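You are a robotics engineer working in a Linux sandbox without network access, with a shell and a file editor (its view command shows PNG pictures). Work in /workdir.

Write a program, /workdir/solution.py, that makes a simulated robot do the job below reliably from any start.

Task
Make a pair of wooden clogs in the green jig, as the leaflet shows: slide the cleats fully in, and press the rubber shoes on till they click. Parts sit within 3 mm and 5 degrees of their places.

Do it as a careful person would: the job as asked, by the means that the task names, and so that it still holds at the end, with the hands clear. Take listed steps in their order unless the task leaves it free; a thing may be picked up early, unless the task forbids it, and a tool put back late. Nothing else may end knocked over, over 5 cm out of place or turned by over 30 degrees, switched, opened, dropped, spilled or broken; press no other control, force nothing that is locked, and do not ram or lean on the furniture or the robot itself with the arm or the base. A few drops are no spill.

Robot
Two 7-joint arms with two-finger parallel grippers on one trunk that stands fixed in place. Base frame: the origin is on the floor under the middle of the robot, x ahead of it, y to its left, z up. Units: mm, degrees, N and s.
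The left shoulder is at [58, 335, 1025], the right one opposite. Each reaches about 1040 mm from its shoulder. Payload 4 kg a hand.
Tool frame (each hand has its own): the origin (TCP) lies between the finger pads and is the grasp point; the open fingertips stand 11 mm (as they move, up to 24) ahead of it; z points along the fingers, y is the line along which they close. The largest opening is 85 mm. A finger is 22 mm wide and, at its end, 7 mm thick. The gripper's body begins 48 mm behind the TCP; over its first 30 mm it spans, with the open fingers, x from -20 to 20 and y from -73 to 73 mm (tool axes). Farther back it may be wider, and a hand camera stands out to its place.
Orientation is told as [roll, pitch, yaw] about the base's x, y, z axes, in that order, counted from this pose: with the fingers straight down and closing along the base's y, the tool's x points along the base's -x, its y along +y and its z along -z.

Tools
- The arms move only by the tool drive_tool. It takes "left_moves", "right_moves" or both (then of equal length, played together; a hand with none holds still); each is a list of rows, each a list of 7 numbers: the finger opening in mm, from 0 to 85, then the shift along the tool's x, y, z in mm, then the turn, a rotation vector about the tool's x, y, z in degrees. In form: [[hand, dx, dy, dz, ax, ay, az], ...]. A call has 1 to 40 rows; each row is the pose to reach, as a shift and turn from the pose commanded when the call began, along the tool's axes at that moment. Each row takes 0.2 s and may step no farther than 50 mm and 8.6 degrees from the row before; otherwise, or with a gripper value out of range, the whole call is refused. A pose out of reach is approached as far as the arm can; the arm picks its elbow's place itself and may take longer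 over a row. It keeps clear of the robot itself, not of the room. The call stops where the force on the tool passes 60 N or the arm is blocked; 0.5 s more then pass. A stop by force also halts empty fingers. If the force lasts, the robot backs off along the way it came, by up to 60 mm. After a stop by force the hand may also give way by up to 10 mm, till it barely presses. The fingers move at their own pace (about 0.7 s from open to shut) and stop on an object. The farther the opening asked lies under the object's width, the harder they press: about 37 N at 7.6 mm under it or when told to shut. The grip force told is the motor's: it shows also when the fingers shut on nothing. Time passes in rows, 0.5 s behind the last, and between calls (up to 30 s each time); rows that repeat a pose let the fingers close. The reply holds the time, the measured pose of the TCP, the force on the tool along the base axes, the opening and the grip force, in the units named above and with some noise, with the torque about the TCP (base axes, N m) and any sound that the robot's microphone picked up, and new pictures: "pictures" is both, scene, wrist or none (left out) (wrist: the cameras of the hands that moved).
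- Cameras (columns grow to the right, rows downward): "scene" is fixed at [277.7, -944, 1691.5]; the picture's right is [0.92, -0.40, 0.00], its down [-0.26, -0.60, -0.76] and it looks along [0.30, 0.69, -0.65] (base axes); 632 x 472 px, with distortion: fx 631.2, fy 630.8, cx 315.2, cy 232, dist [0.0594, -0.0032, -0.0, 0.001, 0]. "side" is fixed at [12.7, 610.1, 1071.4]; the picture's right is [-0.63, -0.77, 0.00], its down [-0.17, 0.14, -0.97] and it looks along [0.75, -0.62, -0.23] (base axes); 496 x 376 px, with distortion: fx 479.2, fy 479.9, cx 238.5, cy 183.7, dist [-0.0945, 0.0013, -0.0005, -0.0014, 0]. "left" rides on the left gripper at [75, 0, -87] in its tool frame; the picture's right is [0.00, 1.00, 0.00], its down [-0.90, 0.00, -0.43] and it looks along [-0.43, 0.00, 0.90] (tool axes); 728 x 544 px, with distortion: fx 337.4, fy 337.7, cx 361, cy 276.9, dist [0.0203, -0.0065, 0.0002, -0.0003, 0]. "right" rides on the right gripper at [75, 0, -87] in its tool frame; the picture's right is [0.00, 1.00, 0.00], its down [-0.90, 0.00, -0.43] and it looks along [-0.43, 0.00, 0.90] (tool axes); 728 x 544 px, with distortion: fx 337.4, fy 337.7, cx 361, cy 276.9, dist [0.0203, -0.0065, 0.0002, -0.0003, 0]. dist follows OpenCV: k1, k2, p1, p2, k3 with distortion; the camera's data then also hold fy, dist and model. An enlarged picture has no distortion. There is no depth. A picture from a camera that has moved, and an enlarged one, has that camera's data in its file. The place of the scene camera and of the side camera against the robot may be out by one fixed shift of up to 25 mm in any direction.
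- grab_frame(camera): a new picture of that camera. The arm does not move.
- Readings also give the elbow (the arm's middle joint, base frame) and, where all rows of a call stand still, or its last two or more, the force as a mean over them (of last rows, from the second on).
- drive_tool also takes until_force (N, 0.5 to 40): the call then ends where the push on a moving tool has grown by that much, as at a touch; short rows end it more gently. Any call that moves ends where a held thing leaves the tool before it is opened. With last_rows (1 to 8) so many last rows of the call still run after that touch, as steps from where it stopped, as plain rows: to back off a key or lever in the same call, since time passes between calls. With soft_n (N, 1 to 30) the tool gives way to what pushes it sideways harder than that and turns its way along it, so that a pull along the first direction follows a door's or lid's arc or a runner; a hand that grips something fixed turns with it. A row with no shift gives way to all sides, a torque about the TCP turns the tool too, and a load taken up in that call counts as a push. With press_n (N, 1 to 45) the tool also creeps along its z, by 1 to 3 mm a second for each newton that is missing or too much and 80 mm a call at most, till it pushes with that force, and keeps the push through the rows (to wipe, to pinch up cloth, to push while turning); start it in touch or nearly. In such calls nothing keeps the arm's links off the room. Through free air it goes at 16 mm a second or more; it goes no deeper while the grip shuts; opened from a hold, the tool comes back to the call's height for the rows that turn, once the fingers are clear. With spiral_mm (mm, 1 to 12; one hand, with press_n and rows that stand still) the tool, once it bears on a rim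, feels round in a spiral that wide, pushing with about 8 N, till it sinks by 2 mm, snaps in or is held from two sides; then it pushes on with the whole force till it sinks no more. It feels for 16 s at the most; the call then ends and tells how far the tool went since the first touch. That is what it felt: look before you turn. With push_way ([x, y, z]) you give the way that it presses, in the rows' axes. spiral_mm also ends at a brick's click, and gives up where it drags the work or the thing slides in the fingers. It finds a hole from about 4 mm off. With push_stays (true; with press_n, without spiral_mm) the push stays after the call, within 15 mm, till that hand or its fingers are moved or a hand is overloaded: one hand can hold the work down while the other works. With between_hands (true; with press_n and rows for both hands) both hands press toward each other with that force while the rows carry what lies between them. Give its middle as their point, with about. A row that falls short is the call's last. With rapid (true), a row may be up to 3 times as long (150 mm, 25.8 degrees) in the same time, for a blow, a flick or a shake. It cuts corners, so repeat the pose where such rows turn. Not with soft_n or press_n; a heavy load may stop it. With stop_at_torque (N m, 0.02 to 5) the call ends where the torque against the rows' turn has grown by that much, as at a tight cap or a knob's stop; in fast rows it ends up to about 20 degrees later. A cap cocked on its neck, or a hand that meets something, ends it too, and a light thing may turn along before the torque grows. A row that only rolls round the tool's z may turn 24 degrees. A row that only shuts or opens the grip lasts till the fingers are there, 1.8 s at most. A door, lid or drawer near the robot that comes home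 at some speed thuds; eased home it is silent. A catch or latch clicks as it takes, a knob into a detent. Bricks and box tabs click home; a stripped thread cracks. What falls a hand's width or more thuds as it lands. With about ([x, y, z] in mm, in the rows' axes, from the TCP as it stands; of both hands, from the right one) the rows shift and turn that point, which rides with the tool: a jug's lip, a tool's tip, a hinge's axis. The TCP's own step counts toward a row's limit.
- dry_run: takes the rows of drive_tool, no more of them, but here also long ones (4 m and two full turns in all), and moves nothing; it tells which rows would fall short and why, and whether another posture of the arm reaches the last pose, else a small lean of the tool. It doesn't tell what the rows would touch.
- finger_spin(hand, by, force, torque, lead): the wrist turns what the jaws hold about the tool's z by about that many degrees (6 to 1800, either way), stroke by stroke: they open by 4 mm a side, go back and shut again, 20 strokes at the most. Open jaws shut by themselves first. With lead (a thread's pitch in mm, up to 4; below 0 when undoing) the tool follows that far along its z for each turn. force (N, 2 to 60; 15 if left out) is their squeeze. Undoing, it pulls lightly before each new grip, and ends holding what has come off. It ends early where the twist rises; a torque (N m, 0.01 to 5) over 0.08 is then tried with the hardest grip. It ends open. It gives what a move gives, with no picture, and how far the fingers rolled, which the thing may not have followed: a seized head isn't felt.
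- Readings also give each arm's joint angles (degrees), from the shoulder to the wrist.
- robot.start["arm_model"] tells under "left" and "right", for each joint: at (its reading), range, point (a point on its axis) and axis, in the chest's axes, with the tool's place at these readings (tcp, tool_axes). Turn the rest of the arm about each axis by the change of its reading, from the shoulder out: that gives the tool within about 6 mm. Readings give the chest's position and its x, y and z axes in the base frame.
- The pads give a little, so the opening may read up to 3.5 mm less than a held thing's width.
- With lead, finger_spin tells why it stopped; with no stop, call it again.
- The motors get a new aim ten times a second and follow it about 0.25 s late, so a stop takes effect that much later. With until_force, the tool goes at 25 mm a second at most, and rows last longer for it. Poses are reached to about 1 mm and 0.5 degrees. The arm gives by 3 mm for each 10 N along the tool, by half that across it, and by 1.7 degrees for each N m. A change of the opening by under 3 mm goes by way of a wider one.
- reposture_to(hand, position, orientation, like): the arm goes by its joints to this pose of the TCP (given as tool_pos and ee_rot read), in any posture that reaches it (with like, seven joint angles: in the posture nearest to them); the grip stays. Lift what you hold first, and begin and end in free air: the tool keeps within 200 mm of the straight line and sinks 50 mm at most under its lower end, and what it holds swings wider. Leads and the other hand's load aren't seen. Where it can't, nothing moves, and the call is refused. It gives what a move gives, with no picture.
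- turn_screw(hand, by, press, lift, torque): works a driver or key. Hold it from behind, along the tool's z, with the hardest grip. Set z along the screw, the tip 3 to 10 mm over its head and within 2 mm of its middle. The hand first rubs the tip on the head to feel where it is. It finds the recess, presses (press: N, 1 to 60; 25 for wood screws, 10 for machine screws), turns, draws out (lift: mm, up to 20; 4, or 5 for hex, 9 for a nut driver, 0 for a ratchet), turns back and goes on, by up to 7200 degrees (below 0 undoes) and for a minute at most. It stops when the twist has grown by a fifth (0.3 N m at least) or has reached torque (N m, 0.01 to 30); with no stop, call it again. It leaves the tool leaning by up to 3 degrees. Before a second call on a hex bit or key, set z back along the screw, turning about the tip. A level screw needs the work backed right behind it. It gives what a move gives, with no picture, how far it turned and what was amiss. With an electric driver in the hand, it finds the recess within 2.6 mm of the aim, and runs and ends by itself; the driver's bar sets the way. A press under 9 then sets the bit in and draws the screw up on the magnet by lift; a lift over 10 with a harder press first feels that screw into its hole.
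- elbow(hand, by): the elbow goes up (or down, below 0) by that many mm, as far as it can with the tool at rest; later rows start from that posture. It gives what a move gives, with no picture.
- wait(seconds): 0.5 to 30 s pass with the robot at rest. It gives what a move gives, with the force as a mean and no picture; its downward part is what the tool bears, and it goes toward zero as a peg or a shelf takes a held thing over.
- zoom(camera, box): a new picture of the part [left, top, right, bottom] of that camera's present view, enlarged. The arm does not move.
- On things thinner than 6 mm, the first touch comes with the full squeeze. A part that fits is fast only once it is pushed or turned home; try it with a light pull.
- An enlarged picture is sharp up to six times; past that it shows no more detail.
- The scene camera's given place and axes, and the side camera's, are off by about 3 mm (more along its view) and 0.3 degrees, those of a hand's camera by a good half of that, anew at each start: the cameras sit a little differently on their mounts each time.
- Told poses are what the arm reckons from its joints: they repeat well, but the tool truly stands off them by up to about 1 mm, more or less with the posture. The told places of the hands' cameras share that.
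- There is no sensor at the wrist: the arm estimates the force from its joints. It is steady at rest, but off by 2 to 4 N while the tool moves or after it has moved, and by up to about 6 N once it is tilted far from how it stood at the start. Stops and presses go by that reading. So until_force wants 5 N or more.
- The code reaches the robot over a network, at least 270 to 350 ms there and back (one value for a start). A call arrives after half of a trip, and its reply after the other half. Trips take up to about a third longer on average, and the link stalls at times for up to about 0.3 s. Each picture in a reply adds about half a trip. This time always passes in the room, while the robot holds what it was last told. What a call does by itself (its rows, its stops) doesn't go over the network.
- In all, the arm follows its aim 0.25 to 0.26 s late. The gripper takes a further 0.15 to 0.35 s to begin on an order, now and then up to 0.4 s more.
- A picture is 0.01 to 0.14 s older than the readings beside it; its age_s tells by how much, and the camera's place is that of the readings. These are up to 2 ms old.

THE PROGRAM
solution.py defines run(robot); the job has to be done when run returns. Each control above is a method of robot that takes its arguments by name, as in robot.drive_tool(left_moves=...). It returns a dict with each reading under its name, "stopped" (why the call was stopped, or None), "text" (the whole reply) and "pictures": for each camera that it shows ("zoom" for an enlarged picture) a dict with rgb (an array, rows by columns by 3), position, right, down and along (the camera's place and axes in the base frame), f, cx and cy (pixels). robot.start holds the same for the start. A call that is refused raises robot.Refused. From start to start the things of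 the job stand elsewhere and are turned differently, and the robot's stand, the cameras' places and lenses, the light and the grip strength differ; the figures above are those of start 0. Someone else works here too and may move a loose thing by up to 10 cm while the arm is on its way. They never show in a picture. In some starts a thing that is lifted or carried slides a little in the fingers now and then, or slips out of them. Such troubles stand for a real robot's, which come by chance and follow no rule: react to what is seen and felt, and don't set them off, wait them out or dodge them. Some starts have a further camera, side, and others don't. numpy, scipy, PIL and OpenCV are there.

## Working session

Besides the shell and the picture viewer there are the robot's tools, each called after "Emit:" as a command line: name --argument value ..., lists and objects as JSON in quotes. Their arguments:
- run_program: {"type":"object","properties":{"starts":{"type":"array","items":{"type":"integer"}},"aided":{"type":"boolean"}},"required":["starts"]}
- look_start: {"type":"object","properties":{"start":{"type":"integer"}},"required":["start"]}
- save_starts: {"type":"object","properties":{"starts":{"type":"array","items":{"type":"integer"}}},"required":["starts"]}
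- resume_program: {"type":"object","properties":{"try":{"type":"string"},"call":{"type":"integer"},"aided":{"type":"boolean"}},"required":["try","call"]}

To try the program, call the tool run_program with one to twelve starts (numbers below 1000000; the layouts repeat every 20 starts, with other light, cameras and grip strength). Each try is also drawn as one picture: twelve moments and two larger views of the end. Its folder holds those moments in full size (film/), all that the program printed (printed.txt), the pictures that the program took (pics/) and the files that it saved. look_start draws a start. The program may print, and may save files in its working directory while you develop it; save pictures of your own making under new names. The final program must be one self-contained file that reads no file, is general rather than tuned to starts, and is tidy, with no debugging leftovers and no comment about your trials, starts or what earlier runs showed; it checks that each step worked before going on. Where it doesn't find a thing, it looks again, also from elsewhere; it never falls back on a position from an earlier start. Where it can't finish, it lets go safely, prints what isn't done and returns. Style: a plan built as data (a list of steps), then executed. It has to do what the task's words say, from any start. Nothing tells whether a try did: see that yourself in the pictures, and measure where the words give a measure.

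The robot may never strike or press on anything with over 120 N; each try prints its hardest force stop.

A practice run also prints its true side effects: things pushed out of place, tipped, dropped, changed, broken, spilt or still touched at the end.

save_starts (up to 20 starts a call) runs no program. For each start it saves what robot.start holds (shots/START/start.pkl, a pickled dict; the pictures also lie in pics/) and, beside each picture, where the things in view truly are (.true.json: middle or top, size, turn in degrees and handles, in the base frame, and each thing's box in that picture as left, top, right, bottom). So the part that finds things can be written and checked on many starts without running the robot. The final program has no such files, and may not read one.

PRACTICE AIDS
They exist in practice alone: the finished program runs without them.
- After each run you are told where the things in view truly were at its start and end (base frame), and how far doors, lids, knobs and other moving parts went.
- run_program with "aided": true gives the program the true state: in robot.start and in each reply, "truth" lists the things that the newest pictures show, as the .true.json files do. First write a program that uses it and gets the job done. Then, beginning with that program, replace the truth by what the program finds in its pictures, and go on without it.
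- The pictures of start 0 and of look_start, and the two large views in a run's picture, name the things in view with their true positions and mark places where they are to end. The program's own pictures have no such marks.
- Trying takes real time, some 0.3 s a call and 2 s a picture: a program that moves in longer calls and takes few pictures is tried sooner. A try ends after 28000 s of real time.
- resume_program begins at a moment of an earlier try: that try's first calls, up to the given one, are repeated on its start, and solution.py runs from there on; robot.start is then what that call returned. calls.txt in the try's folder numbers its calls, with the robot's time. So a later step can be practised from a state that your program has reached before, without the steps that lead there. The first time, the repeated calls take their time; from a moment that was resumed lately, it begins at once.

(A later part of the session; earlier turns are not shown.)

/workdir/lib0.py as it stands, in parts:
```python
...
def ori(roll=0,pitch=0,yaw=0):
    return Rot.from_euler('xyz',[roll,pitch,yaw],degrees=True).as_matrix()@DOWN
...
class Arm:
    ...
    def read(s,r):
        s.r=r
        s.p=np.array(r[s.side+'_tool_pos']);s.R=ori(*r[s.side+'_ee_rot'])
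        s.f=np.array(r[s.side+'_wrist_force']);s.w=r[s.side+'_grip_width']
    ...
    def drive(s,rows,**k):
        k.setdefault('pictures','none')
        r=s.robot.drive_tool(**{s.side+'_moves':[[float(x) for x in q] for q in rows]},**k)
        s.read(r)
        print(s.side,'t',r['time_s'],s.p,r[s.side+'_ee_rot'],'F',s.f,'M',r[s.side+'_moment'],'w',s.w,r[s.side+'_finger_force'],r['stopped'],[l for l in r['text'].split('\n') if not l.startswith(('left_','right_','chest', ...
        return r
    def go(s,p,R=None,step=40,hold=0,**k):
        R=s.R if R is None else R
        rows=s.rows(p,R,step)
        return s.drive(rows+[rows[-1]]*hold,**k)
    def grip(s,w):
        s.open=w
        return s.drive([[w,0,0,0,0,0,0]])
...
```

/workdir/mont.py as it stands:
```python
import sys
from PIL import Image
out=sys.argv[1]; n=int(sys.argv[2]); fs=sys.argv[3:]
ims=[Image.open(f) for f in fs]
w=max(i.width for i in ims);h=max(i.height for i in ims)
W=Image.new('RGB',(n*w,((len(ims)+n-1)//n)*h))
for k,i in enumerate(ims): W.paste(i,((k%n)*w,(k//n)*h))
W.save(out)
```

View /tmp/m.png

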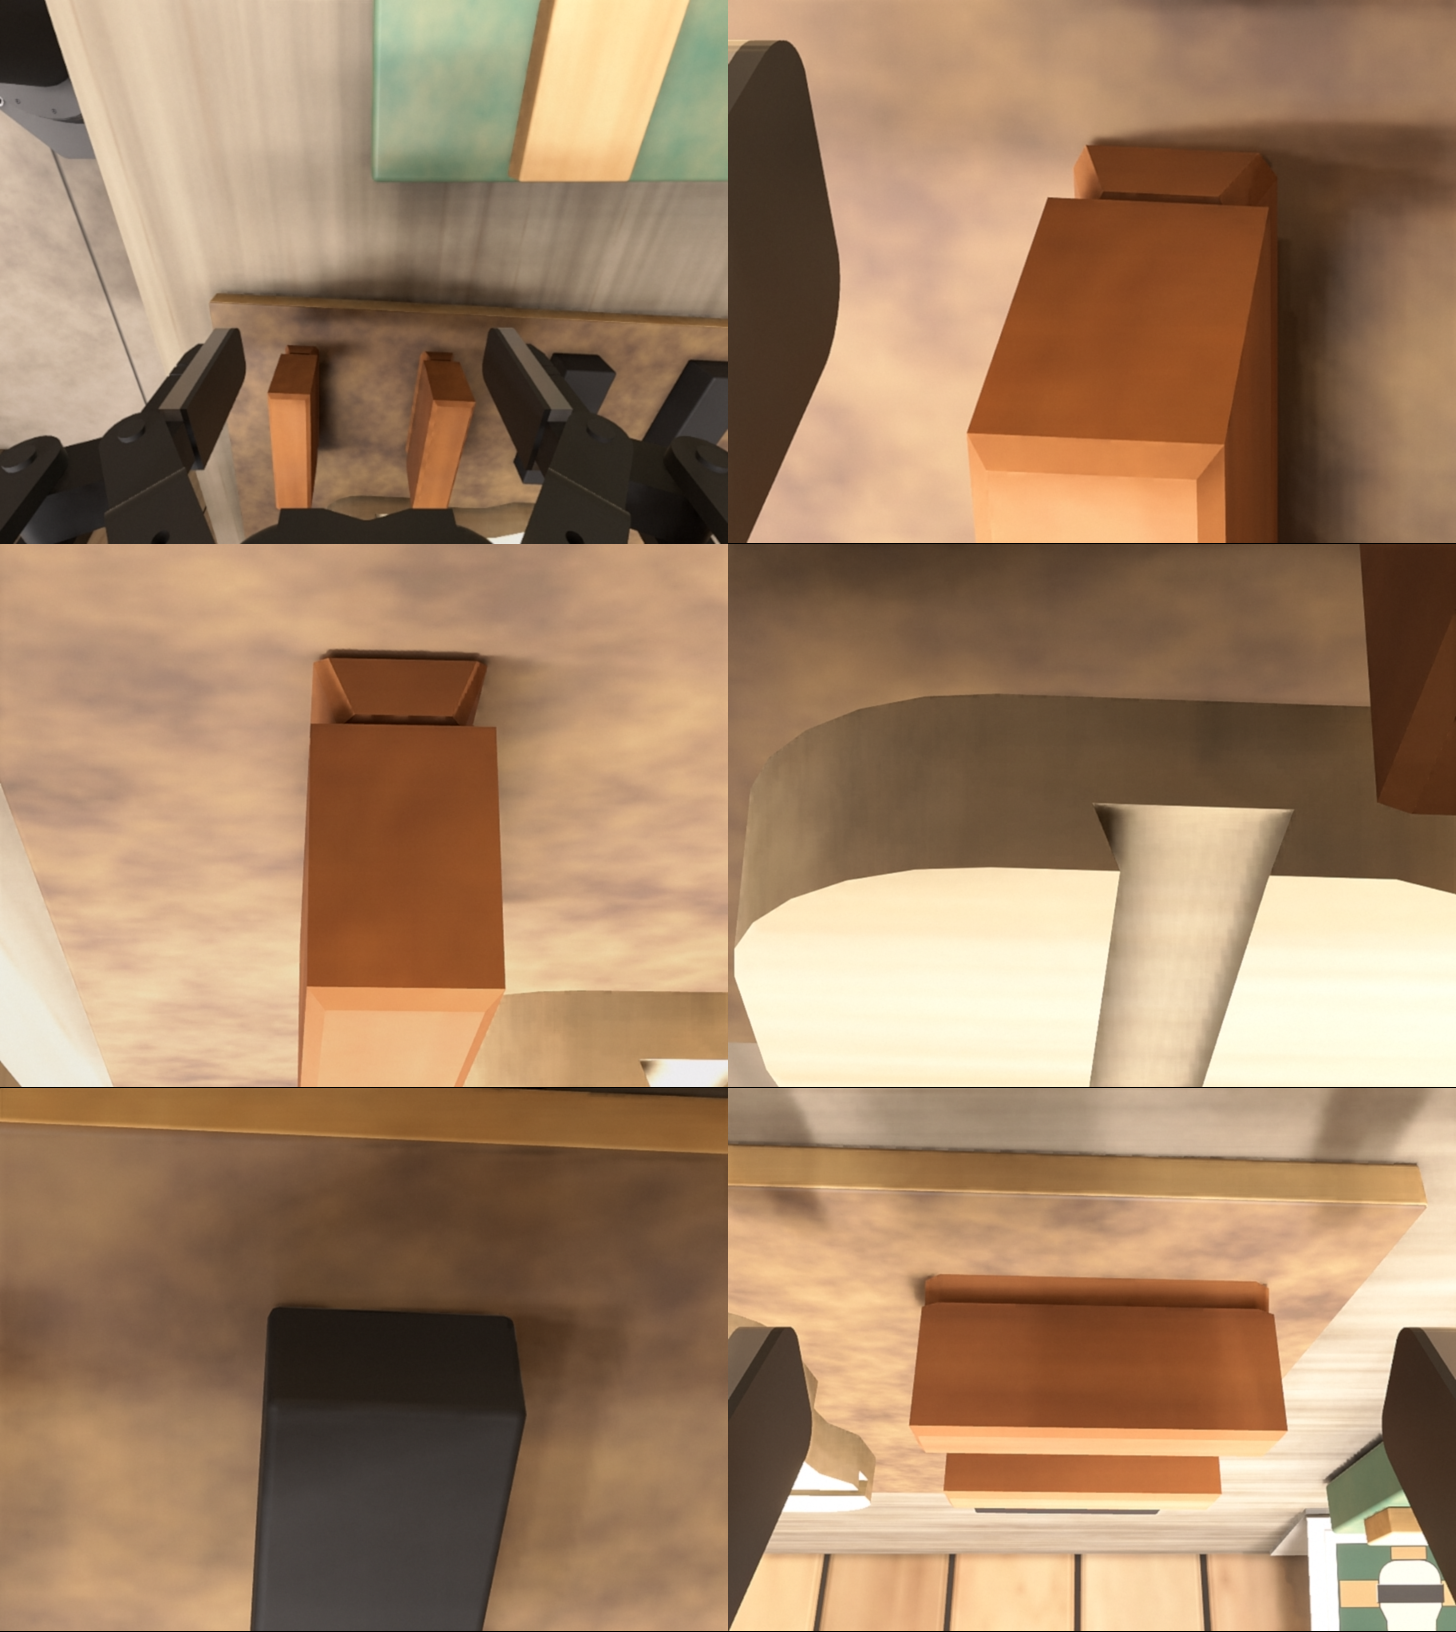

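```bash
cd /workdir; cat > vis0.py <<'E'
import numpy as np,cv2,pickle
from PIL import Image
def project(p,P):
    d=np.asarray(P,float)-p['position']
    z=d@p['along'];x=d@p['right']/z;y=d@p['down']/z
    if p.get('dist') is not None:
        k1,k2,p1,p2,k3=p['dist'];r2=x*x+y*y;g=1+r2*(k1+r2*(k2+r2*k3))
        x,y=x*g+2*p1*x*y+p2*(r2+2*x*x),y*g+p1*(r2+2*y*y)+2*p2*x*y
    return np.stack([p['cx']+p['f']*x,p['cy']+p.get('fy',p['f'])*y],-1)
def ray(p,u,v):
    K=np.array([[p['f'],0,p['cx']],[0,p.get('fy',p['f']),p['cy']],[0,0,1]])
    x,y=cv2.undistortPoints(np.array([[[u,v]]],float),K,np.array(p.get('dist',np.zeros(5)),float))[0,0]
    return p['along']+x*p['right']+y*p['down']
def hit(p,u,v,ax,val):
    r=ray(p,u,v);return p['position']+r*(val-p['position'][ax])/r[ax]
def ortho(p,z,x0,x1,y0,y1,s=4):
    X,Y=np.meshgrid(np.arange(x0,x1,1/s),np.arange(y0,y1,1/s),indexing='ij')
    uv=project(p,np.stack([X,Y,0*X+z],-1)).astype(np.float32)
    return cv2.remap(p['rgb'],uv[...,0],uv[...,1],cv2.INTER_CUBIC)
def grid(im,x0,x1,y0,y1,s=4,st=10):
    im=im.copy()
    for x in range(int(np.ceil(x0/st)*st),int(x1),st):
        for y in range(int(np.ceil(y0/st)*st),int(y1),st):
            cv2.circle(im,(int((y-y0)*s),int((x-x0)*s)),1,(255,0,0),-1)
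        cv2.putText(im,str(x),(0,int((x-x0)*s)+3),0,.35,(255,255,0))
    for y in range(int(np.ceil(y0/st)*st),int(y1),st): cv2.putText(im,str(y),(int((y-y0)*s)-10,10),0,.35,(255,255,0))
    return im
def load(f): return pickle.load(open(f+'.pkl','rb'))
def tri(obs):
    A=np.zeros((3,3));b=np.zeros(3)
    for p,u,v in obs:
        r=ray(p,u,v);r/=np.linalg.norm(r);M=np.eye(3)-np.outer(r,r);A+=M;b+=M@p['position']
    return np.linalg.solve(A,b)
E
cd runs/004_start7;  python3 ../../mont.py /tmp/m.png 2 jig_a.png jig_b.png jig_c.png jig_e.png jig_d.png b_e.png
```

```text
(no output)
```

View /tmp/m.png

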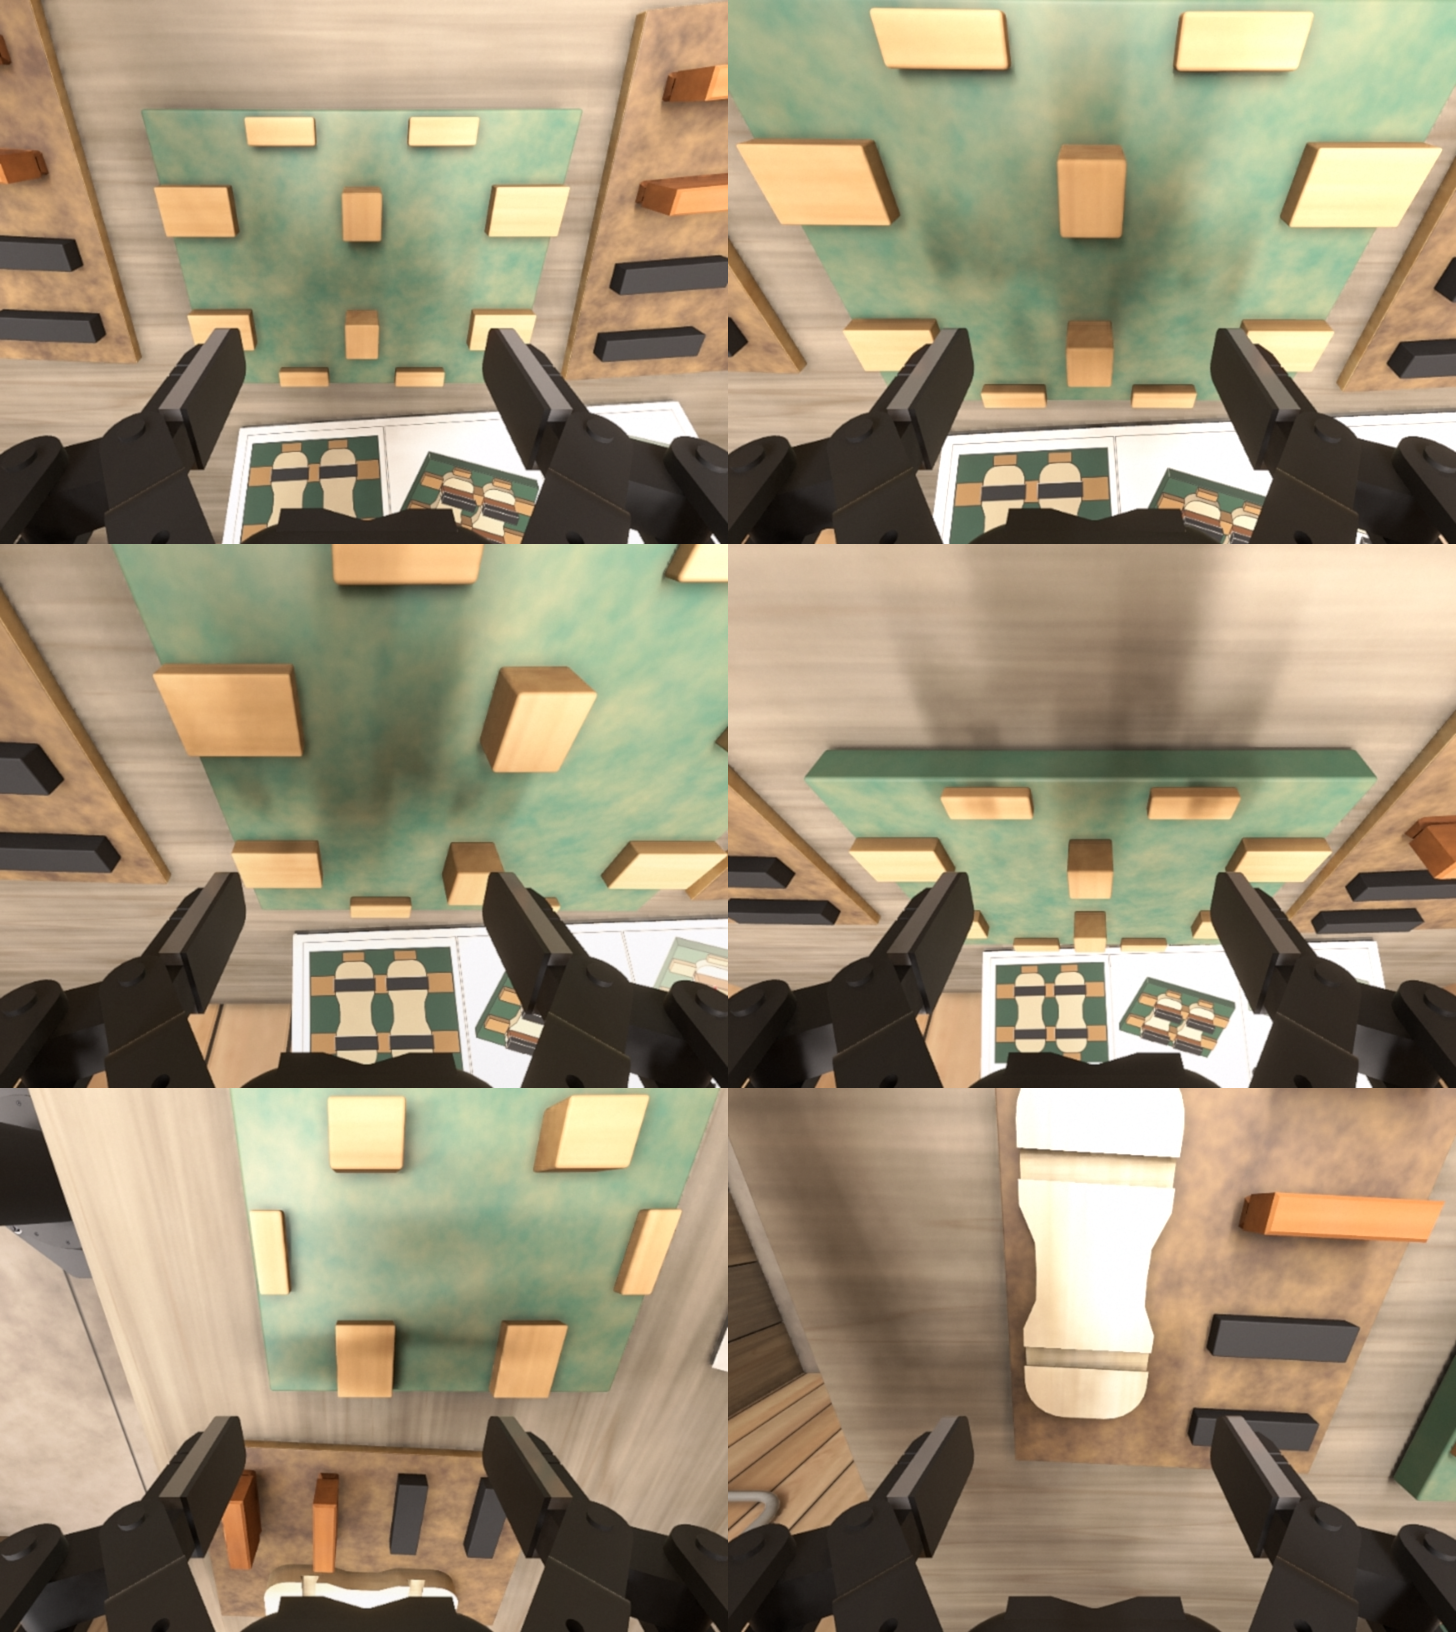

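```bash
cd /workdir; cat > t1.py <<'E'
from vis0 import *
np.set_printoptions(precision=1,suppress=True)
d='runs/004_start7/'
a,b,c,e,dd,be=[load(d+n) for n in('jig_a','jig_b','jig_c','jig_e','jig_d','b_e')]
print('side near right outer near',tri([(a,154,186),(b,737-728,143),(c,154,669-544),(e,848-728,852-544)]))
print('side near right inner far',tri([(a,234,236),(b,892-728,226),(c,302,756-544),(e,948-728,882-544)]))
print('end near right',tri([(a,245,117),(b,871-728,9),(e,941-728,796-544)]),tri([(a,314,146),(b,1008-728,70),(e,1032-728,819-544)]))
print('centre',tri([(a,342,193),(b,1057-728,160),(c,528,693-544),(e,1067-728,871-544)]),tri([(a,381,241),(b,1122-728,238),(c,557,772-544),(e,1110-728,898-544)]))
print('plate',tri([(a,142,110),(e,805-728,777-544)]),tri([(a,582,109),(e,1378-728,777-544)]))
Image.fromarray(np.hstack([grid(ortho(a,769,590,830,-160,120,3),590,830,-160,120,3),grid(ortho(load(d+'b_d'),765,560,800,-440,-200,3),560,800,-440,-200,3)])).save('/tmp/m.png')
p=load(d+'b_c3')
# sole side plane: centre 658,-373 yaw -93
def onplane(p,u,v,c,yaw,off):
    n=np.array([-np.sin(np.radians(yaw)),np.cos(np.radians(yaw)),0]);t=np.array([n[1],-n[0],0])
    r=ray(p,u,v);k=(off+(np.array(c)-p['position'])@n)/(r@n);P=p['position']+k*r-c
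    return np.array([P@t,P@n,P[2]])
for u,v in((1094,803),(1294,809),(1120,871),(1270,876),(1120,698),(1270,703)):
    print('groove',onplane(p,u-728,v-544,[658,-373,749],-3,35))
p=load(d+'b_c1')
for u,v in((328,658),(482,661),(350,715),(459,717),(311,724),(496,728),(307,987),(505,989),(313,662)):
    print('cleat',onplane(p,u,v-544,[569,-260,749],-3,35))
for u,v in((324,1011),(484,1013)):
    print('cleat',onplane(p,u,v-544,[569,-260,749],-3,33.5))
E
python3 t1.py
```

```text
side near right outer near [ 643.9 -146.1  774.9]
side near right inner far [ 676.4 -103.   774.9]
end near right [606.1 -86.5 770.9] [621.4 -47.4 771.6]
centre [645.2 -30.5 787.4] [675.8  -7.3 786. ]
plate [ 602.9 -149.3  762. ] [602.5 111.2 762.7]
groove [-51.8  35.    9.6]
groove [-35.5  35.    9.6]
groove [-49.7  35.   15.6]
groove [-37.7  35.   15.7]
groove [-49.6  35.   -0.5]
groove [-37.1  35.   -0.5]
cleat [-4.1 35.   0.7]
cleat [ 9.6 35.   0.7]
cleat [-2.2 35.   6.2]
cleat [ 7.4 35.   6.3]
cleat [-5.6 35.   7.2]
cleat [10.6 35.   7.3]
cleat [-5.7 35.  30.6]
cleat [10.5 35.  30.7]
cleat [-5.5 35.   1.2]
cleat [-4.2 33.5 32.2]
cleat [ 8.9 33.5 32.3]
```

View /tmp/m.png

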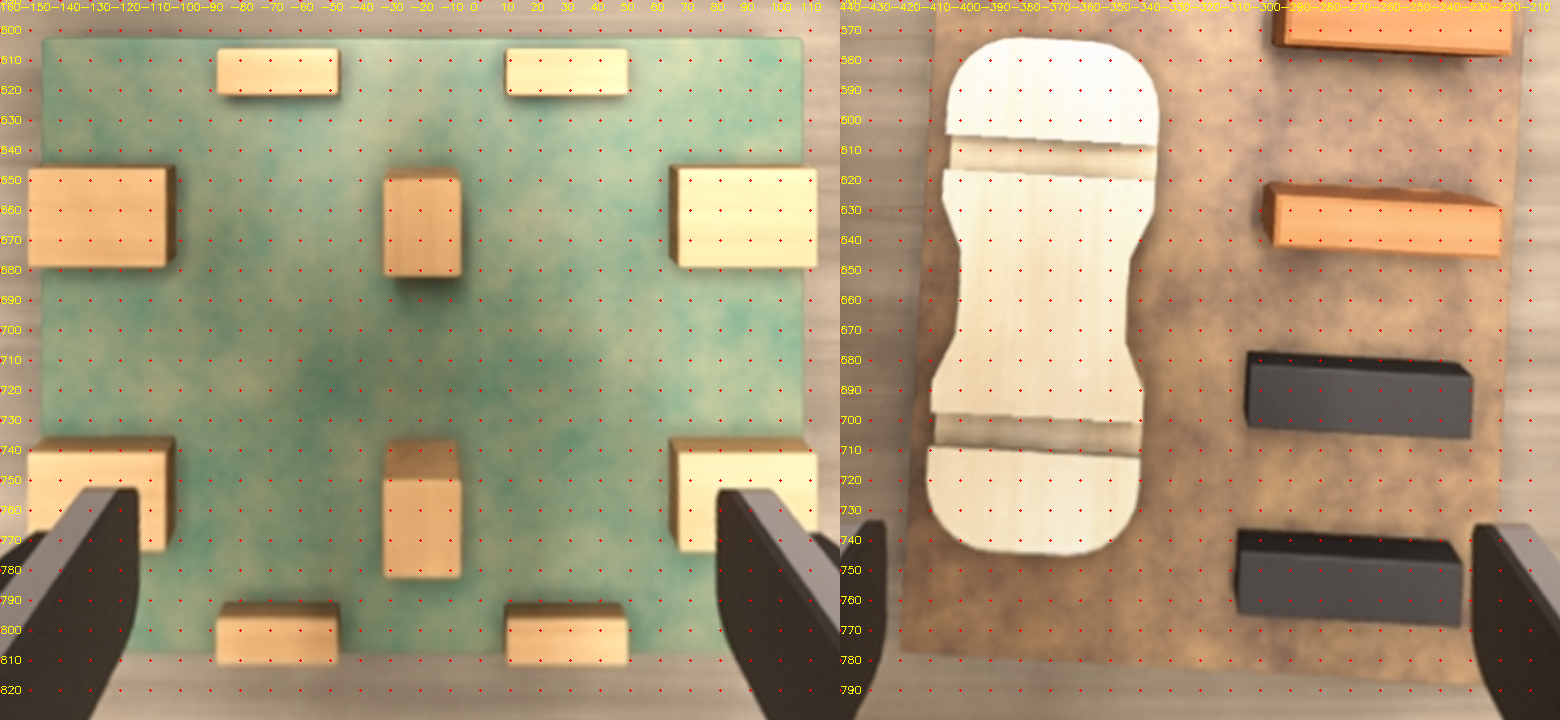

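Emit:
save_starts --starts '[20,21,22,23,24,25,26,27,1028,1029,1030,1031,1032,1033,55534,55535,55536,55537,55538,55539]'

```text
shots/20: start.pkl, pics/000_scene.true.json, pics/000_right.true.json, pics/000_left.true.json, pics/000_side.true.json
shots/21: start.pkl, pics/000_scene.true.json, pics/000_right.true.json, pics/000_left.true.json, pics/000_side.true.json
shots/22: start.pkl, pics/000_scene.true.json, pics/000_right.true.json, pics/000_left.true.json, pics/000_side.true.json
shots/23: start.pkl, pics/000_scene.true.json, pics/000_right.true.json, pics/000_left.true.json, pics/000_side.true.json
shots/24: start.pkl, pics/000_scene.true.json, pics/000_right.true.json, pics/000_left.true.json, pics/000_side.true.json
shots/25: start.pkl, pics/000_scene.true.json, pics/000_right.true.json, pics/000_left.true.json, pics/000_side.true.json
shots/26: start.pkl, pics/000_scene.true.json, pics/000_right.true.json, pics/000_left.true.json, pics/000_side.true.json
shots/27: start.pkl, pics/000_scene.true.json, pics/000_right.true.json, pics/000_left.true.json, pics/000_side.true.json
shots/1028: start.pkl, pics/000_scene.true.json, pics/000_right.true.json, pics/000_left.true.json, pics/000_side.true.json
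shots/1029: start.pkl, pics/000_scene.true.json, pics/000_right.true.json, pics/000_left.true.json, pics/000_side.true.json
shots/1030: start.pkl, pics/000_scene.true.json, pics/000_right.true.json, pics/000_left.true.json, pics/000_side.true.json
shots/1031: start.pkl, pics/000_scene.true.json, pics/000_right.true.json, pics/000_left.true.json, pics/000_side.true.json
shots/1032: start.pkl, pics/000_scene.true.json, pics/000_right.true.json, pics/000_left.true.json, pics/000_side.true.json
shots/1033: start.pkl, pics/000_scene.true.json, pics/000_right.true.json, pics/000_left.true.json, pics/000_side.true.json
shots/55534: start.pkl, pics/000_scene.true.json, pics/000_right.true.json, pics/000_left.true.json, pics/000_side.true.json
shots/55535: start.pkl, pics/000_scene.true.json, pics/000_right.true.json, pics/000_left.true.json, pics/000_side.true.json
shots/55536: start.pkl, pics/000_scene.true.json, pics/000_right.true.json, pics/000_left.true.json, pics/000_side.true.json
shots/55537: start.pkl, pics/000_scene.true.json, pics/000_right.true.json, pics/000_left.true.json, pics/000_side.true.json
shots/55538: start.pkl, pics/000_scene.true.json, pics/000_right.true.json, pics/000_left.true.json, pics/000_side.true.json
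shots/55539: start.pkl, pics/000_scene.true.json, pics/000_right.true.json, pics/000_left.true.json, pics/000_side.true.json
```

```bash
cd /workdir; cat > t2.py <<'E'
from vis0 import *
from lib0 import ori
import os
from scipy.spatial.transform import Rotation as Rot
np.set_printoptions(precision=2,suppress=True,linewidth=200)
crops=[]
for s in sorted(map(int,os.listdir('shots'))):
    st=pickle.load(open(f'shots/{s}/start.pkl','rb'))
    o=[]
    for h in('left','right'):
        p=st['pictures'][h];R=ori(*st[h+'_ee_rot'])
        o+=[R.T@(p['position']-st[h+'_tool_pos']),R.T@p['along'],p['f'],p['cx'],p['dist'][0],p['rgb'].shape[1]]
        crops.append(cv2.resize(np.hstack([p['rgb'][315:375,205:255],p['rgb'][315:375,475:525]]),None,fx=2,fy=2))
    if s%3==0: print(s,*o,list(st['pictures']))
    j=[t for t in __import__('json').load(open(f'shots/{s}/pics/000_scene.true.json'))['things'] if 'jig' in t['name']]
    if s>=20 and j: print(s,j[0]['centre'],j[0]['yaw'],end=';')
Image.fromarray(np.vstack([np.hstack(crops[i*8:i*8+8]) for i in range(5)])).save('/tmp/m.png')
E
python3 t2.py
```

```text
0 [ 74.9   0.3 -86.9] [-0.43 -0.    0.9 ] 337.4 361.0 0.0203 728 [ 74.85   0.2  -87.37] [-0.43 -0.    0.9 ] 337.4 361.0 0.0203 728 ['scene', 'right', 'left', 'side']
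3 [ 75.8    0.97 -86.6 ] [-0.43 -0.    0.9 ] 337.4 361.0 0.0203 728 [ 75.1    0.27 -87.1 ] [-0.43 -0.    0.9 ] 337.4 361.0 0.0203 728 ['scene', 'right', 'left', 'side']
6 [ 75.7  -0.7 -86.8] [-0.43  0.    0.9 ] 337.4 361.0 0.0203 728 [ 75.   -0.2 -87.1] [-0.43  0.    0.9 ] 337.4 361.0 0.0203 728 ['scene', 'right', 'left', 'side']
9 [ 75.3  -0.7 -86.9] [-0.43 -0.    0.9 ] 337.4 361.0 0.0203 728 [ 75.   -0.1 -87.1] [-0.43 -0.    0.9 ] 337.4 361.0 0.0203 728 ['scene', 'right', 'left', 'side']
12 [ 74.9   -0.73 -87.  ] [-0.43  0.    0.9 ] 337.4 361.0 0.0203 728 [ 75.3  -0.4 -87.2] [-0.43 -0.    0.9 ] 337.4 361.0 0.0203 728 ['scene', 'right', 'left', 'side']
15 [ 74.3   -0.07 -86.7 ] [-0.43 -0.    0.9 ] 337.4 361.0 0.0203 728 [ 74.7  -0.2 -87. ] [-0.43 -0.    0.9 ] 337.4 361.0 0.0203 728 ['scene', 'right', 'left', 'side']
18 [ 75.1   -0.93 -86.8 ] [-0.43 -0.    0.9 ] 337.4 361.0 0.0203 728 [ 75.1  -0.3 -86.8] [-0.43 -0.    0.9 ] 337.4 361.0 0.0203 728 ['scene', 'right', 'left', 'side']
20 [707.0, -20.0, 763.0] -90.0;21 [ 74.1   -0.41 -86.5 ] [-0.43  0.    0.9 ] 337.4 361.0 0.0203 728 [ 74.95  -0.3  -86.97] [-0.43  0.    0.9 ] 337.4 361.0 0.0203 728 ['scene', 'right', 'left', 'side']
21 [707.0, -20.0, 763.0] -90.0;23 [707.0, -20.0, 763.0] -90.0;24 [ 74.2   0.4 -86.8] [-0.43  0.    0.9 ] 337.4 361.0 0.0203 728 [ 75.05   0.47 -87.03] [-0.43  0.    0.9 ] 337.4 361.0 0.0203 728 ['scene', 'right', 'left', 'side']
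24 [707.0, -20.0, 763.0] -90.0;25 [707.0, -20.0, 763.0] -90.0;26 [707.0, -20.0, 763.0] -90.0;27 [ 75.3    0.89 -86.9 ] [-0.43 -0.    0.9 ] 337.4 361.0 0.0203 728 [ 75.25   0.52 -87.13] [-0.43 -0.    0.9 ] 337.4 361.0 0.0203 728 ['scene', 'right', 'left', 'side']
27 [707.0, -20.0, 763.0] -90.0;1028 [707.0, -20.0, 763.0] -90.0;1029 [ 74.35   0.43 -86.73] [-0.43  0.    0.9 ] 337.4 361.0 0.0203 728 [ 74.9   0.2 -87.3] [-0.43  0.    0.9 ] 337.4 361.0 0.0203 728 ['scene', 'right', 'left', 'side']
1029 [707.0, -20.0, 763.0] -90.0;1031 [707.0, -20.0, 763.0] -90.0;1032 [ 74.5   -1.13 -86.9 ] [-0.43  0.    0.9 ] 337.4 361.0 0.0203 728 [ 75.1   -0.43 -86.9 ] [-0.43  0.    0.9 ] 337.4 361.0 0.0203 728 ['scene', 'right', 'left', 'side']
1032 [707.0, -20.0, 763.0] -90.0;1033 [707.0, -20.0, 763.0] -90.0;55535 [707.0, -20.0, 763.0] -90.0;55536 [ 75.85  -0.55 -86.43] [-0.43 -0.    0.9 ] 337.4 361.0 0.0203 728 [ 75.3  -0.1 -86.9] [-0.43 -0.    0.9 ] 337.4 361.0 0.0203 728 ['scene', 'right', 'left', 'side']
55536 [707.0, -20.0, 763.0] -90.0;55538 [707.0, -20.0, 763.0] -90.0;55539 [ 74.15  -0.43 -86.47] [-0.43  0.    0.9 ] 337.4 361.0 0.0203 728 [ 74.7   0.  -86.7] [-0.43  0.    0.9 ] 337.4 361.0 0.0203 728 ['scene', 'right', 'left', 'side']
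55539 [707.0, -20.0, 763.0] -90.0;
```

View /tmp/m.png

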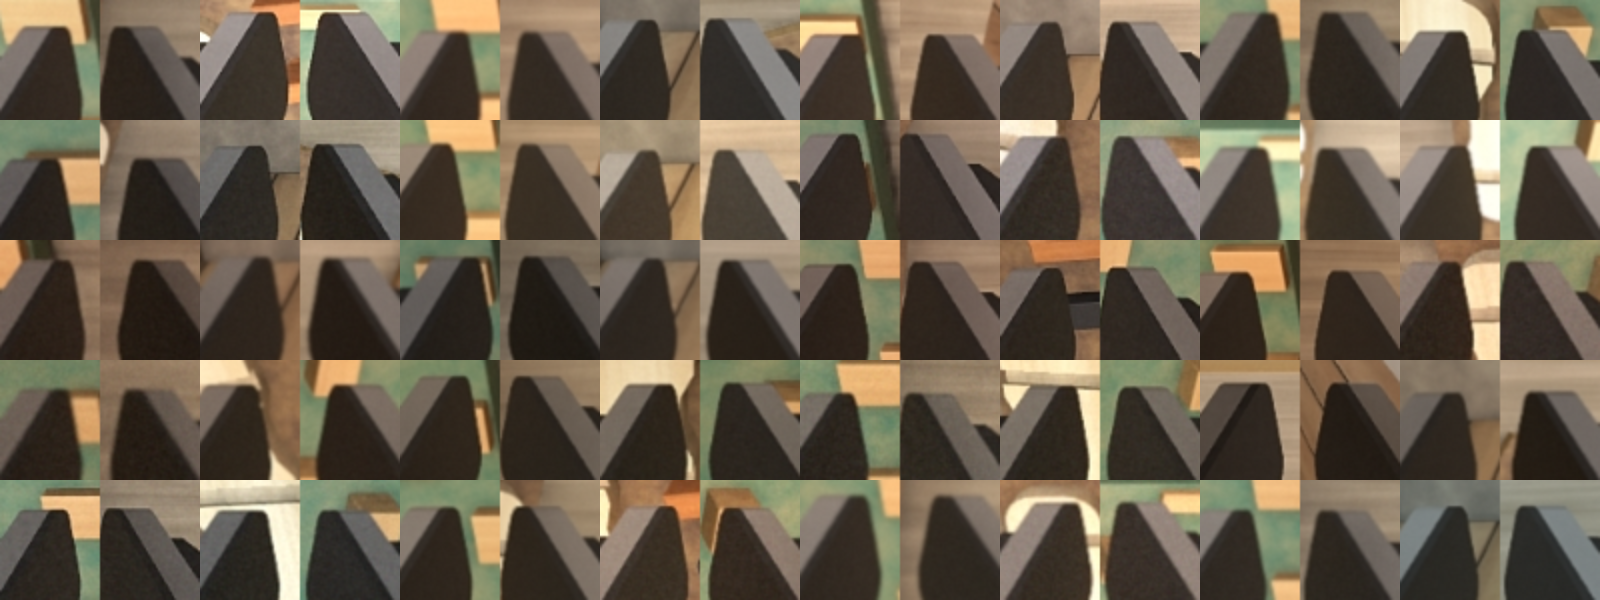

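```bash
cd /workdir; cat > body.py <<'E'
def rz(a): return Rot.from_euler('z',a,degrees=True).as_matrix()
def ry(a): return Rot.from_euler('y',a,degrees=True).as_matrix()
def rx(a): return Rot.from_euler('x',a,degrees=True).as_matrix()
def lean(a,yaw=0): return rz(yaw)@ry(-a)@ori(0,0,180)
def run(robot):
    np.set_printoptions(precision=2,suppress=True)
    L=Arm(robot,'left');R=Arm(robot,'right')
    def shot(A,n,*a):
        p=A.shot(n,*a); r=robot.wait(seconds=.5);A.read(r)
        print(n,A.p,r[A.side+'_ee_rot'],A.R.T@(p['position']-A.p),A.R.T@p['along']*100,A.R.T@p['right']*100,r[A.side+'_joint angles'])
    L.go([560,330,1000],ori(0,0,90),hold=1);shot(L,'l0')
    L.go([700,300,950],lean(25),hold=1);shot(L,'l1')
    R.go([600,-200,950],ori(0,0,-90),hold=1);shot(R,'r0')
    R.go([680,-20,950],lean(25),hold=1);shot(R,'r1')
    R.go([700,-20,860],lean(25),hold=1);shot(R,'r2')
    R.go([700,-68,810],lean(25),hold=1);shot(R,'r3')
    R.go([650,-68,810],lean(15),hold=1);shot(R,'r4')
    R.go([740,-68,820],lean(15),hold=1);shot(R,'r5')
    R.go([740,-120,830],lean(25,30),hold=1);shot(R,'r6')
    R.go([650,-300,950],lean(25),hold=1);shot(R,'r7')
    R.go([630,-373,840],lean(25),hold=1);shot(R,'r8')
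    R.go([650,-270,820],lean(25),hold=1);shot(R,'r9')
    for w in (70,55,35,0):
        R.grip(w);shot(R,'w%d'%w)
    R.grip(85)
    for d in ([.3,0,0],[.3,0,0],[-.3,0,0],[0,.3,0],[0,-.3,0],[0,0,.3],[0,0,-.3]):
        R.drive([[85,*d,0,0,0]]*2)
    R.go([650,-300,950],lean(25),hold=1)
    L.go([700,28,860],lean(25),hold=1);shot(L,'l2')
    L.go([753,28,820],lean(15),hold=1);shot(L,'l3')
    L.go([850,220,800],lean(20),hold=1);shot(L,'l4')
E
cat lib0.py body.py > solution.py
```

```text
(no output)
```

Emit:
run_program --starts '[7]' --aided true

```text
start 7: the program ran to its end; ended at 94 s after 66 calls; force stops 0; side effects: none; picture: runs/006_start7/film.png
truly, at the start (base frame, mm): clog sole middle [673.0, 314.0, 757.0], turned -85.0 degrees; dovetailed cleat middle [588.0, 198.0, 765.0], turned -85.0 degrees; dovetailed cleat middle [651.0, 203.0, 765.0], turned -85.0 degrees; clog sole middle [658.0, -373.0, 757.0], turned -93.0 degrees; dovetailed cleat middle [569.0, -260.0, 765.0], turned -93.0 degrees; dovetailed cleat middle [632.0, -264.0, 765.0], turned -93.0 degrees; rubber shoe middle [713.0, 209.0, 755.0], turned -85.0 degrees; rubber shoe middle [776.0, 215.0, 755.0], turned -85.0 degrees; rubber shoe middle [695.0, -267.0, 755.0], turned -93.0 degrees; rubber shoe middle [758.0, -270.0, 755.0], turned -93.0 degrees; parts board middle [662.0, -315.0, 744.0], turned -93.0 degrees; parts board middle [678.0, 256.0, 744.0], turned -85.0 degrees; clog jig middle [707.0, -20.0, 763.0], turned -90.0 degrees
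truly, at the end (base frame, mm): clog sole middle [673.0, 314.0, 757.0], turned -85.0 degrees; dovetailed cleat middle [588.0, 198.0, 765.0], turned -85.0 degrees; dovetailed cleat middle [651.0, 203.0, 765.0], turned -85.0 degrees; clog sole middle [658.0, -373.0, 757.0], turned -93.0 degrees; dovetailed cleat middle [569.0, -260.0, 765.0], turned -93.0 degrees; dovetailed cleat middle [632.0, -264.0, 765.0], turned -93.0 degrees; rubber shoe middle [713.0, 209.0, 755.0], turned -85.0 degrees; rubber shoe middle [776.0, 215.0, 755.0], turned -85.0 degrees; rubber shoe middle [695.0, -267.0, 755.0], turned -93.0 degrees; rubber shoe middle [758.0, -270.0, 755.0], turned -93.0 degrees; clog leaflet middle [964.0, 76.0, 873.0], turned -85.0 degrees; parts board middle [678.0, 256.0, 744.0], turned -85.0 degrees; parts board middle [662.0, -315.0, 744.0], turned -93.0 degrees; clog jig middle [707.0, -20.0, 763.0], turned -90.0 degrees
ints allow a turn about the tool's z of: [230.0, -240.0]"]
right t 71.2 [ 649.8 -269.9  820. ] [0.0, 24.9, 180.0] F [ 0.  -0.3  0.3] M [0.12, -0.17, 0.17] w 85.0 0.0 None ["right joints allow a turn about the tool's z of: [230.0, -240.0]"]
right t 72.4 [ 649.8 -269.9  820. ] [0.0, 24.9, 180.0] F [-0.1 -1.3 -0.2] M [0.25, -0.22, 0.22] w 85.0 0.0 None ["right joints allow a turn about the tool's z of: [230.0, -240.0]"]
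right t 73.7 [ 649.8 -269.9  820. ] [0.0, 24.9, 180.0] F [ 0.2 -0.5 -0.6] M [0.15, -0.2, 0.18] w 85.0 0.1 None ["right joints allow a turn about the tool's z of: [230.0, -240.0]"]
right t 75.0 [ 649.8 -269.9  820. ] [0.0, 24.9, 180.0] F [ 0.3 -0.2 -0.1] M [0.14, -0.14, 0.15] w 85.0 0.2 None ["right joints allow a turn about the tool's z of: [230.0, -240.0]"]
right t 76.2 [ 649.8 -269.9  820. ] [0.0, 24.9, 180.0] F [ 0.4 -0.3 -0.4] M [0.15, -0.15, 0.18] w 85.0 0.1 None ["right joints allow a turn about the tool's z of: [230.0, -240.0]"]
right t 77.5 [ 649.8 -269.9  820. ] [0.0, 24.9, 180.0] F [0.5 0.3 0.1] M [0.06, -0.14, 0.17] w 85.0 0.0 None ["right joints allow a turn about the tool's z of: [230.0, -240.0]"]
right t 78.8 [ 649.8 -269.9  820. ] [0.0, 24.9, 180.0] F [0.7 0.2 0.3] M [0.07, -0.07, 0.18] w 85.0 0.1 None ["right joints allow a turn about the tool's z of: [230.0, -240.0]"]
right t 80.6 [ 650.4 -300.2  950.4] [0.0, 24.9, 180.0] F [ 1.7  0.9 -1.2] M [-0.12, -0.12, -0.03] w 85.0 0.1 None ["right joints allow a turn about the tool's z of: [220.0, -230.0]"]
left t 83.4 [699.4  27.9 860.2] [-0.1, 25.0, 180.0] F [0.1 0.6 0. ] M [-0.27, 0.05, -0.14] w 85.0 0.1 None ["left joints allow a turn about the tool's z of: [240.0, -180.0]"]
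l2 [699.4  28.1 860.2] [-0.1, 24.9, 180.0] [ 75.56   0.15 -86.53] [-42.92   0.04  90.33] [  0.   100.    -0.04] [44.6, 51.4, 28.5, 71.3, -15.3, 39.3, -20.2]
left t 87.1 [752.7  27.5 819.6] [0.3, 15.2, 180.0] F [-1.   0.  -0.3] M [-0.09, -0.19, -0.1] w 85.0 0.0 None ["left joints allow a turn about the tool's z of: [210.0, -170.0]"]
l3 [753.1  27.8 820.1] [0.3, 15.3, 180.0] [ 75.83  -0.25 -86.56] [-42.99   0.03  90.29] [ -0.   100.    -0.04] [33.4, 65.1, 24.1, 42.5, -17.8, 60.8, -18.6]
left t 91.5 [850.6 219.8 800.6] [-0.3, 19.9, 179.6] F [ 0.8  1.  -1.4] M [-0.17, 0.03, -0.1] w 85.0 0.0 None ["left joints allow a turn about the tool's z of: [190.0, -180.0]"]
l4 [850.6 219.4 800.8] [-0.3, 19.9, 179.5] [ 75.69  -0.32 -86.29] [-42.94  -0.03  90.32] [  0.09 100.     0.07] [14.6, 69.0, 20.0, 37.9, -18.3, 55.3, -2.1]
```

```bash
cd /workdir/runs/006_start7; cut -c1-150 printed.txt | sed 's/\["right joints.*//;s/\["left joints.*//' | head -42;  python3 ../../mont.py /tmp/m.png 3 r1.png r2.png r3.png r7.png r8.png r9.png w70.png w55.png w0.png
```

```text
left t 3.3 [560.4 330.4 999.6] [0.1, 0.2, 89.8] F [-0.8 -0.3 -2. ] M [-0.08, -0.15, -0.01] w 85.0 0.0 None 
l0 [560.1 330.2 999.7] [0.1, 0.2, 89.7] [ 74.9   -0.94 -86.64] [-43.17  -0.05  90.21] [  0.09 100.     0.1 ] [-1.7, 28.2, -2.3, 77.8, 1.0, 74.1, 89.7]
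left t 8.9 [700.1 301.1 949.9] [-0.2, 24.9, -179.6] F [-0.6  0.8 -1.3] M [-0.17, -0.16, -0.1] w 85.0 0.0 None 
l1 [700.  301.2 950. ] [-0.2, 24.9, -179.6] [ 75.51   0.12 -86.44] [-42.95  -0.02  90.3 ] [ -0.01 100.     0.02] [15.5, 34.0, 20.1, 84.7, -16.5, 38.8,
right t 14.5 [ 600.  -200.   949.8] [-0.2, 0.0, -90.0] F [-0.4 -0.3  0. ] M [0.03, -0.1, 0.19] w 85.0 0.1 None 
r0 [ 600.  -200.1  950. ] [-0.2, 0.0, -90.0] [ 75.1   0.2 -87.1] [-42.95   0.13  90.31] [  0.06 100.    -0.11] [-3.3, 42.0, -33.3, 69.6, 22.3, 74.8, 6
right t 20.2 [679.9 -19.2 950.7] [-0.1, 25.4, 179.9] F [ 0.6 -1.  -0.5] M [0.02, -0.04, 0.21] w 85.0 0.0 None 
r1 [679.9 -19.3 950.7] [-0.1, 25.4, 180.0] [ 75.03   0.05 -86.92] [-43.04  -0.03  90.27] [ -0.07 100.     0.  ] [31.1, 42.2, -2.5, 67.7, 19.8, 50.0, -
right t 23.9 [699.6 -20.5 858.6] [0.2, 24.9, -179.9] F [ 0.8 -1.3 -0.6] M [0.28, -0.06, 0.12] w 85.0 0.1 None 
r2 [699.5 -20.4 858.9] [0.2, 24.9, -179.9] [ 75.06   0.06 -86.65] [-42.98  -0.05  90.29] [ -0.01 100.     0.05] [30.9, 50.1, -0.7, 69.4, 20.7, 40.8, -
right t 27.5 [700.4 -68.2 810.5] [0.1, 24.9, -180.0] F [ 0.8 -0.6  0.6] M [-0.07, 0.04, 0.11] w 85.0 0.0 None 
r3 [700.4 -68.  810.4] [0.2, 24.9, -180.0] [ 75.14   0.   -87.06] [-42.97  -0.06  90.3 ] [  0.11 100.     0.11] [27.4, 51.3, 0.4, 77.4, 21.8, 30.7, -4
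right t 31.1 [649.3 -68.4 810.1] [-0.4, 15.2, 179.9] F [ 0.2 -0.9 -0.7] M [0.14, -0.15, 0.11] w 85.0 0.1 None 
r4 [649.5 -68.2 810.1] [-0.4, 15.2, 179.9] [ 75.56  -0.3  -87.03] [-43.07  -0.06  90.26] [  0.01 100.     0.07] [23.8, 49.8, -5.9, 77.3, 17.1, 40.5, -
right t 34.8 [739.8 -68.5 819.4] [-0.2, 14.7, 180.0] F [-0.6  0.2 -0.5] M [-0.07, -0.22, 0.2] w 85.0 0.0 None 
r5 [739.5 -68.4 819.5] [-0.2, 14.8, 180.0] [ 75.26   0.1  -87.17] [-43.     0.03  90.28] [  0.03 100.    -0.02] [20.5, 60.1, -7.6, 52.2, 15.0, 55.0, -
right t 38.9 [ 740.4 -119.9  830.3] [0.2, 25.0, -150.0] F [-1.  -0.4 -0.8] M [0.01, -0.09, 0.14] w 85.0 0.0 None 
r6 [ 740.4 -119.6  830.2] [0.1, 24.9, -150.0] [ 75.04   0.29 -86.99] [-42.93   0.06  90.32] [  0.   100.    -0.07] [3.3, 53.3, -21.9, 73.1, 19.8, 32.5
right t 43.3 [ 650.1 -299.7  951.7] [0.0, 25.2, 180.0] F [ 1.3 -0.6 -0.9] M [0.07, -0.05, -0.09] w 85.0 0.1 None 
r7 [ 650.2 -299.6  950.4] [0.0, 25.2, -179.9] [ 75.18   0.25 -86.97] [-43.05   0.02  90.26] [ -0.06 100.    -0.05] [-5.1, 28.3, -12.9, 94.4, 14.9, 33.
right t 47.3 [ 629.3 -373.5  839.8] [0.1, 25.0, -180.0] F [ 0.7 -0.2  0. ] M [0.16, -0.06, 0.04] w 85.0 0.0 None 
r8 [ 629.5 -373.2  840.2] [0.2, 25.0, -180.0] [ 75.33   0.2  -87.24] [-42.96  -0.08  90.31] [  0.12 100.     0.14] [-13.2, 36.3, -10.9, 105.6, 17.2, 1
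right t 51.2 [ 649.8 -270.   820. ] [0.0, 24.9, -180.0] F [ 0.2  0.3 -0.3] M [0.07, -0.22, 0.13] w 85.0 0.1 None 
r9 [ 649.8 -269.8  820. ] [0.0, 24.9, 180.0] [ 75.36  -0.2  -87.06] [-42.96  -0.02  90.31] [  0.03 100.     0.03] [6.7, 39.8, -0.9, 102.1, 15.3, 13.8,
right t 54.8 [ 649.8 -269.9  820. ] [0.0, 24.9, 180.0] F [ 0.8 -0.2 -0.3] M [0.1, -0.15, 0.17] w 70.6 0.0 None 
w70 [ 649.8 -269.9  820. ] [0.0, 24.9, 180.0] [ 75.23  -0.2  -87.01] [-42.97  -0.02  90.3 ] [  0.03 100.     0.03] [6.7, 39.8, -0.9, 102.1, 15.3, 13.8
right t 58.4 [ 649.8 -269.9  820. ] [0.0, 24.9, 180.0] F [-0.2 -0.3 -0.2] M [0.13, -0.29, 0.15] w 55.4 0.0 None 
w55 [ 649.8 -269.9  820. ] [0.0, 24.9, 180.0] [ 75.23  -0.2  -87.01] [-42.97  -0.01  90.3 ] [  0.03 100.     0.03] [6.7, 39.8, -0.9, 102.1, 15.3, 13.8
right t 62.0 [ 649.8 -269.9  820. ] [0.0, 24.9, 180.0] F [ 0.6 -0.1 -0.4] M [0.1, -0.15, 0.17] w 35.1 0.1 None 
w35 [ 649.8 -269.9  820. ] [0.0, 24.9, 180.0] [ 75.23  -0.2  -87.01] [-42.97  -0.01  90.3 ] [  0.03 100.     0.03] [6.7, 39.8, -0.9, 102.1, 15.3, 13.8
right t 65.7 [ 649.8 -269.9  820. ] [0.0, 24.9, 180.0] F [1.  0.5 0.1] M [0.03, -0.09, 0.13] w 0.0 32.0 None 
w0 [ 649.8 -269.9  820. ] [0.0, 24.9, 180.0] [ 75.23  -0.2  -87.01] [-42.97  -0.02  90.3 ] [  0.03 100.     0.03] [6.7, 39.8, -0.9, 102.1, 15.3, 13.8,
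right t 69.9 [ 649.8 -269.9  820. ] [0.0, 24.9, 180.0] F [-0.1 -0.4  0. ] M [0.14, -0.2, 0.15] w 85.0 0.1 None 
right t 71.2 [ 649.8 -269.9  820. ] [0.0, 24.9, 180.0] F [ 0.  -0.3  0.3] M [0.12, -0.17, 0.17] w 85.0 0.0 None 
right t 72.4 [ 649.8 -269.9  820. ] [0.0, 24.9, 180.0] F [-0.1 -1.3 -0.2] M [0.25, -0.22, 0.22] w 85.0 0.0 None 
right t 73.7 [ 649.8 -269.9  820. ] [0.0, 24.9, 180.0] F [ 0.2 -0.5 -0.6] M [0.15, -0.2, 0.18] w 85.0 0.1 None 
right t 75.0 [ 649.8 -269.9  820. ] [0.0, 24.9, 180.0] F [ 0.3 -0.2 -0.1] M [0.14, -0.14, 0.15] w 85.0 0.2 None 
right t 76.2 [ 649.8 -269.9  820. ] [0.0, 24.9, 180.0] F [ 0.4 -0.3 -0.4] M [0.15, -0.15, 0.18] w 85.0 0.1 None 
right t 77.5 [ 649.8 -269.9  820. ] [0.0, 24.9, 180.0] F [0.5 0.3 0.1] M [0.06, -0.14, 0.17] w 85.0 0.0 None 
right t 78.8 [ 649.8 -269.9  820. ] [0.0, 24.9, 180.0] F [0.7 0.2 0.3] M [0.07, -0.07, 0.18] w 85.0 0.1 None 
right t 80.6 [ 650.4 -300.2  950.4] [0.0, 24.9, 180.0] F [ 1.7  0.9 -1.2] M [-0.12, -0.12, -0.03] w 85.0 0.1 None 
left t 83.4 [699.4  27.9 860.2] [-0.1, 25.0, 180.0] F [0.1 0.6 0. ] M [-0.27, 0.05, -0.14] w 85.0 0.1 None 
```

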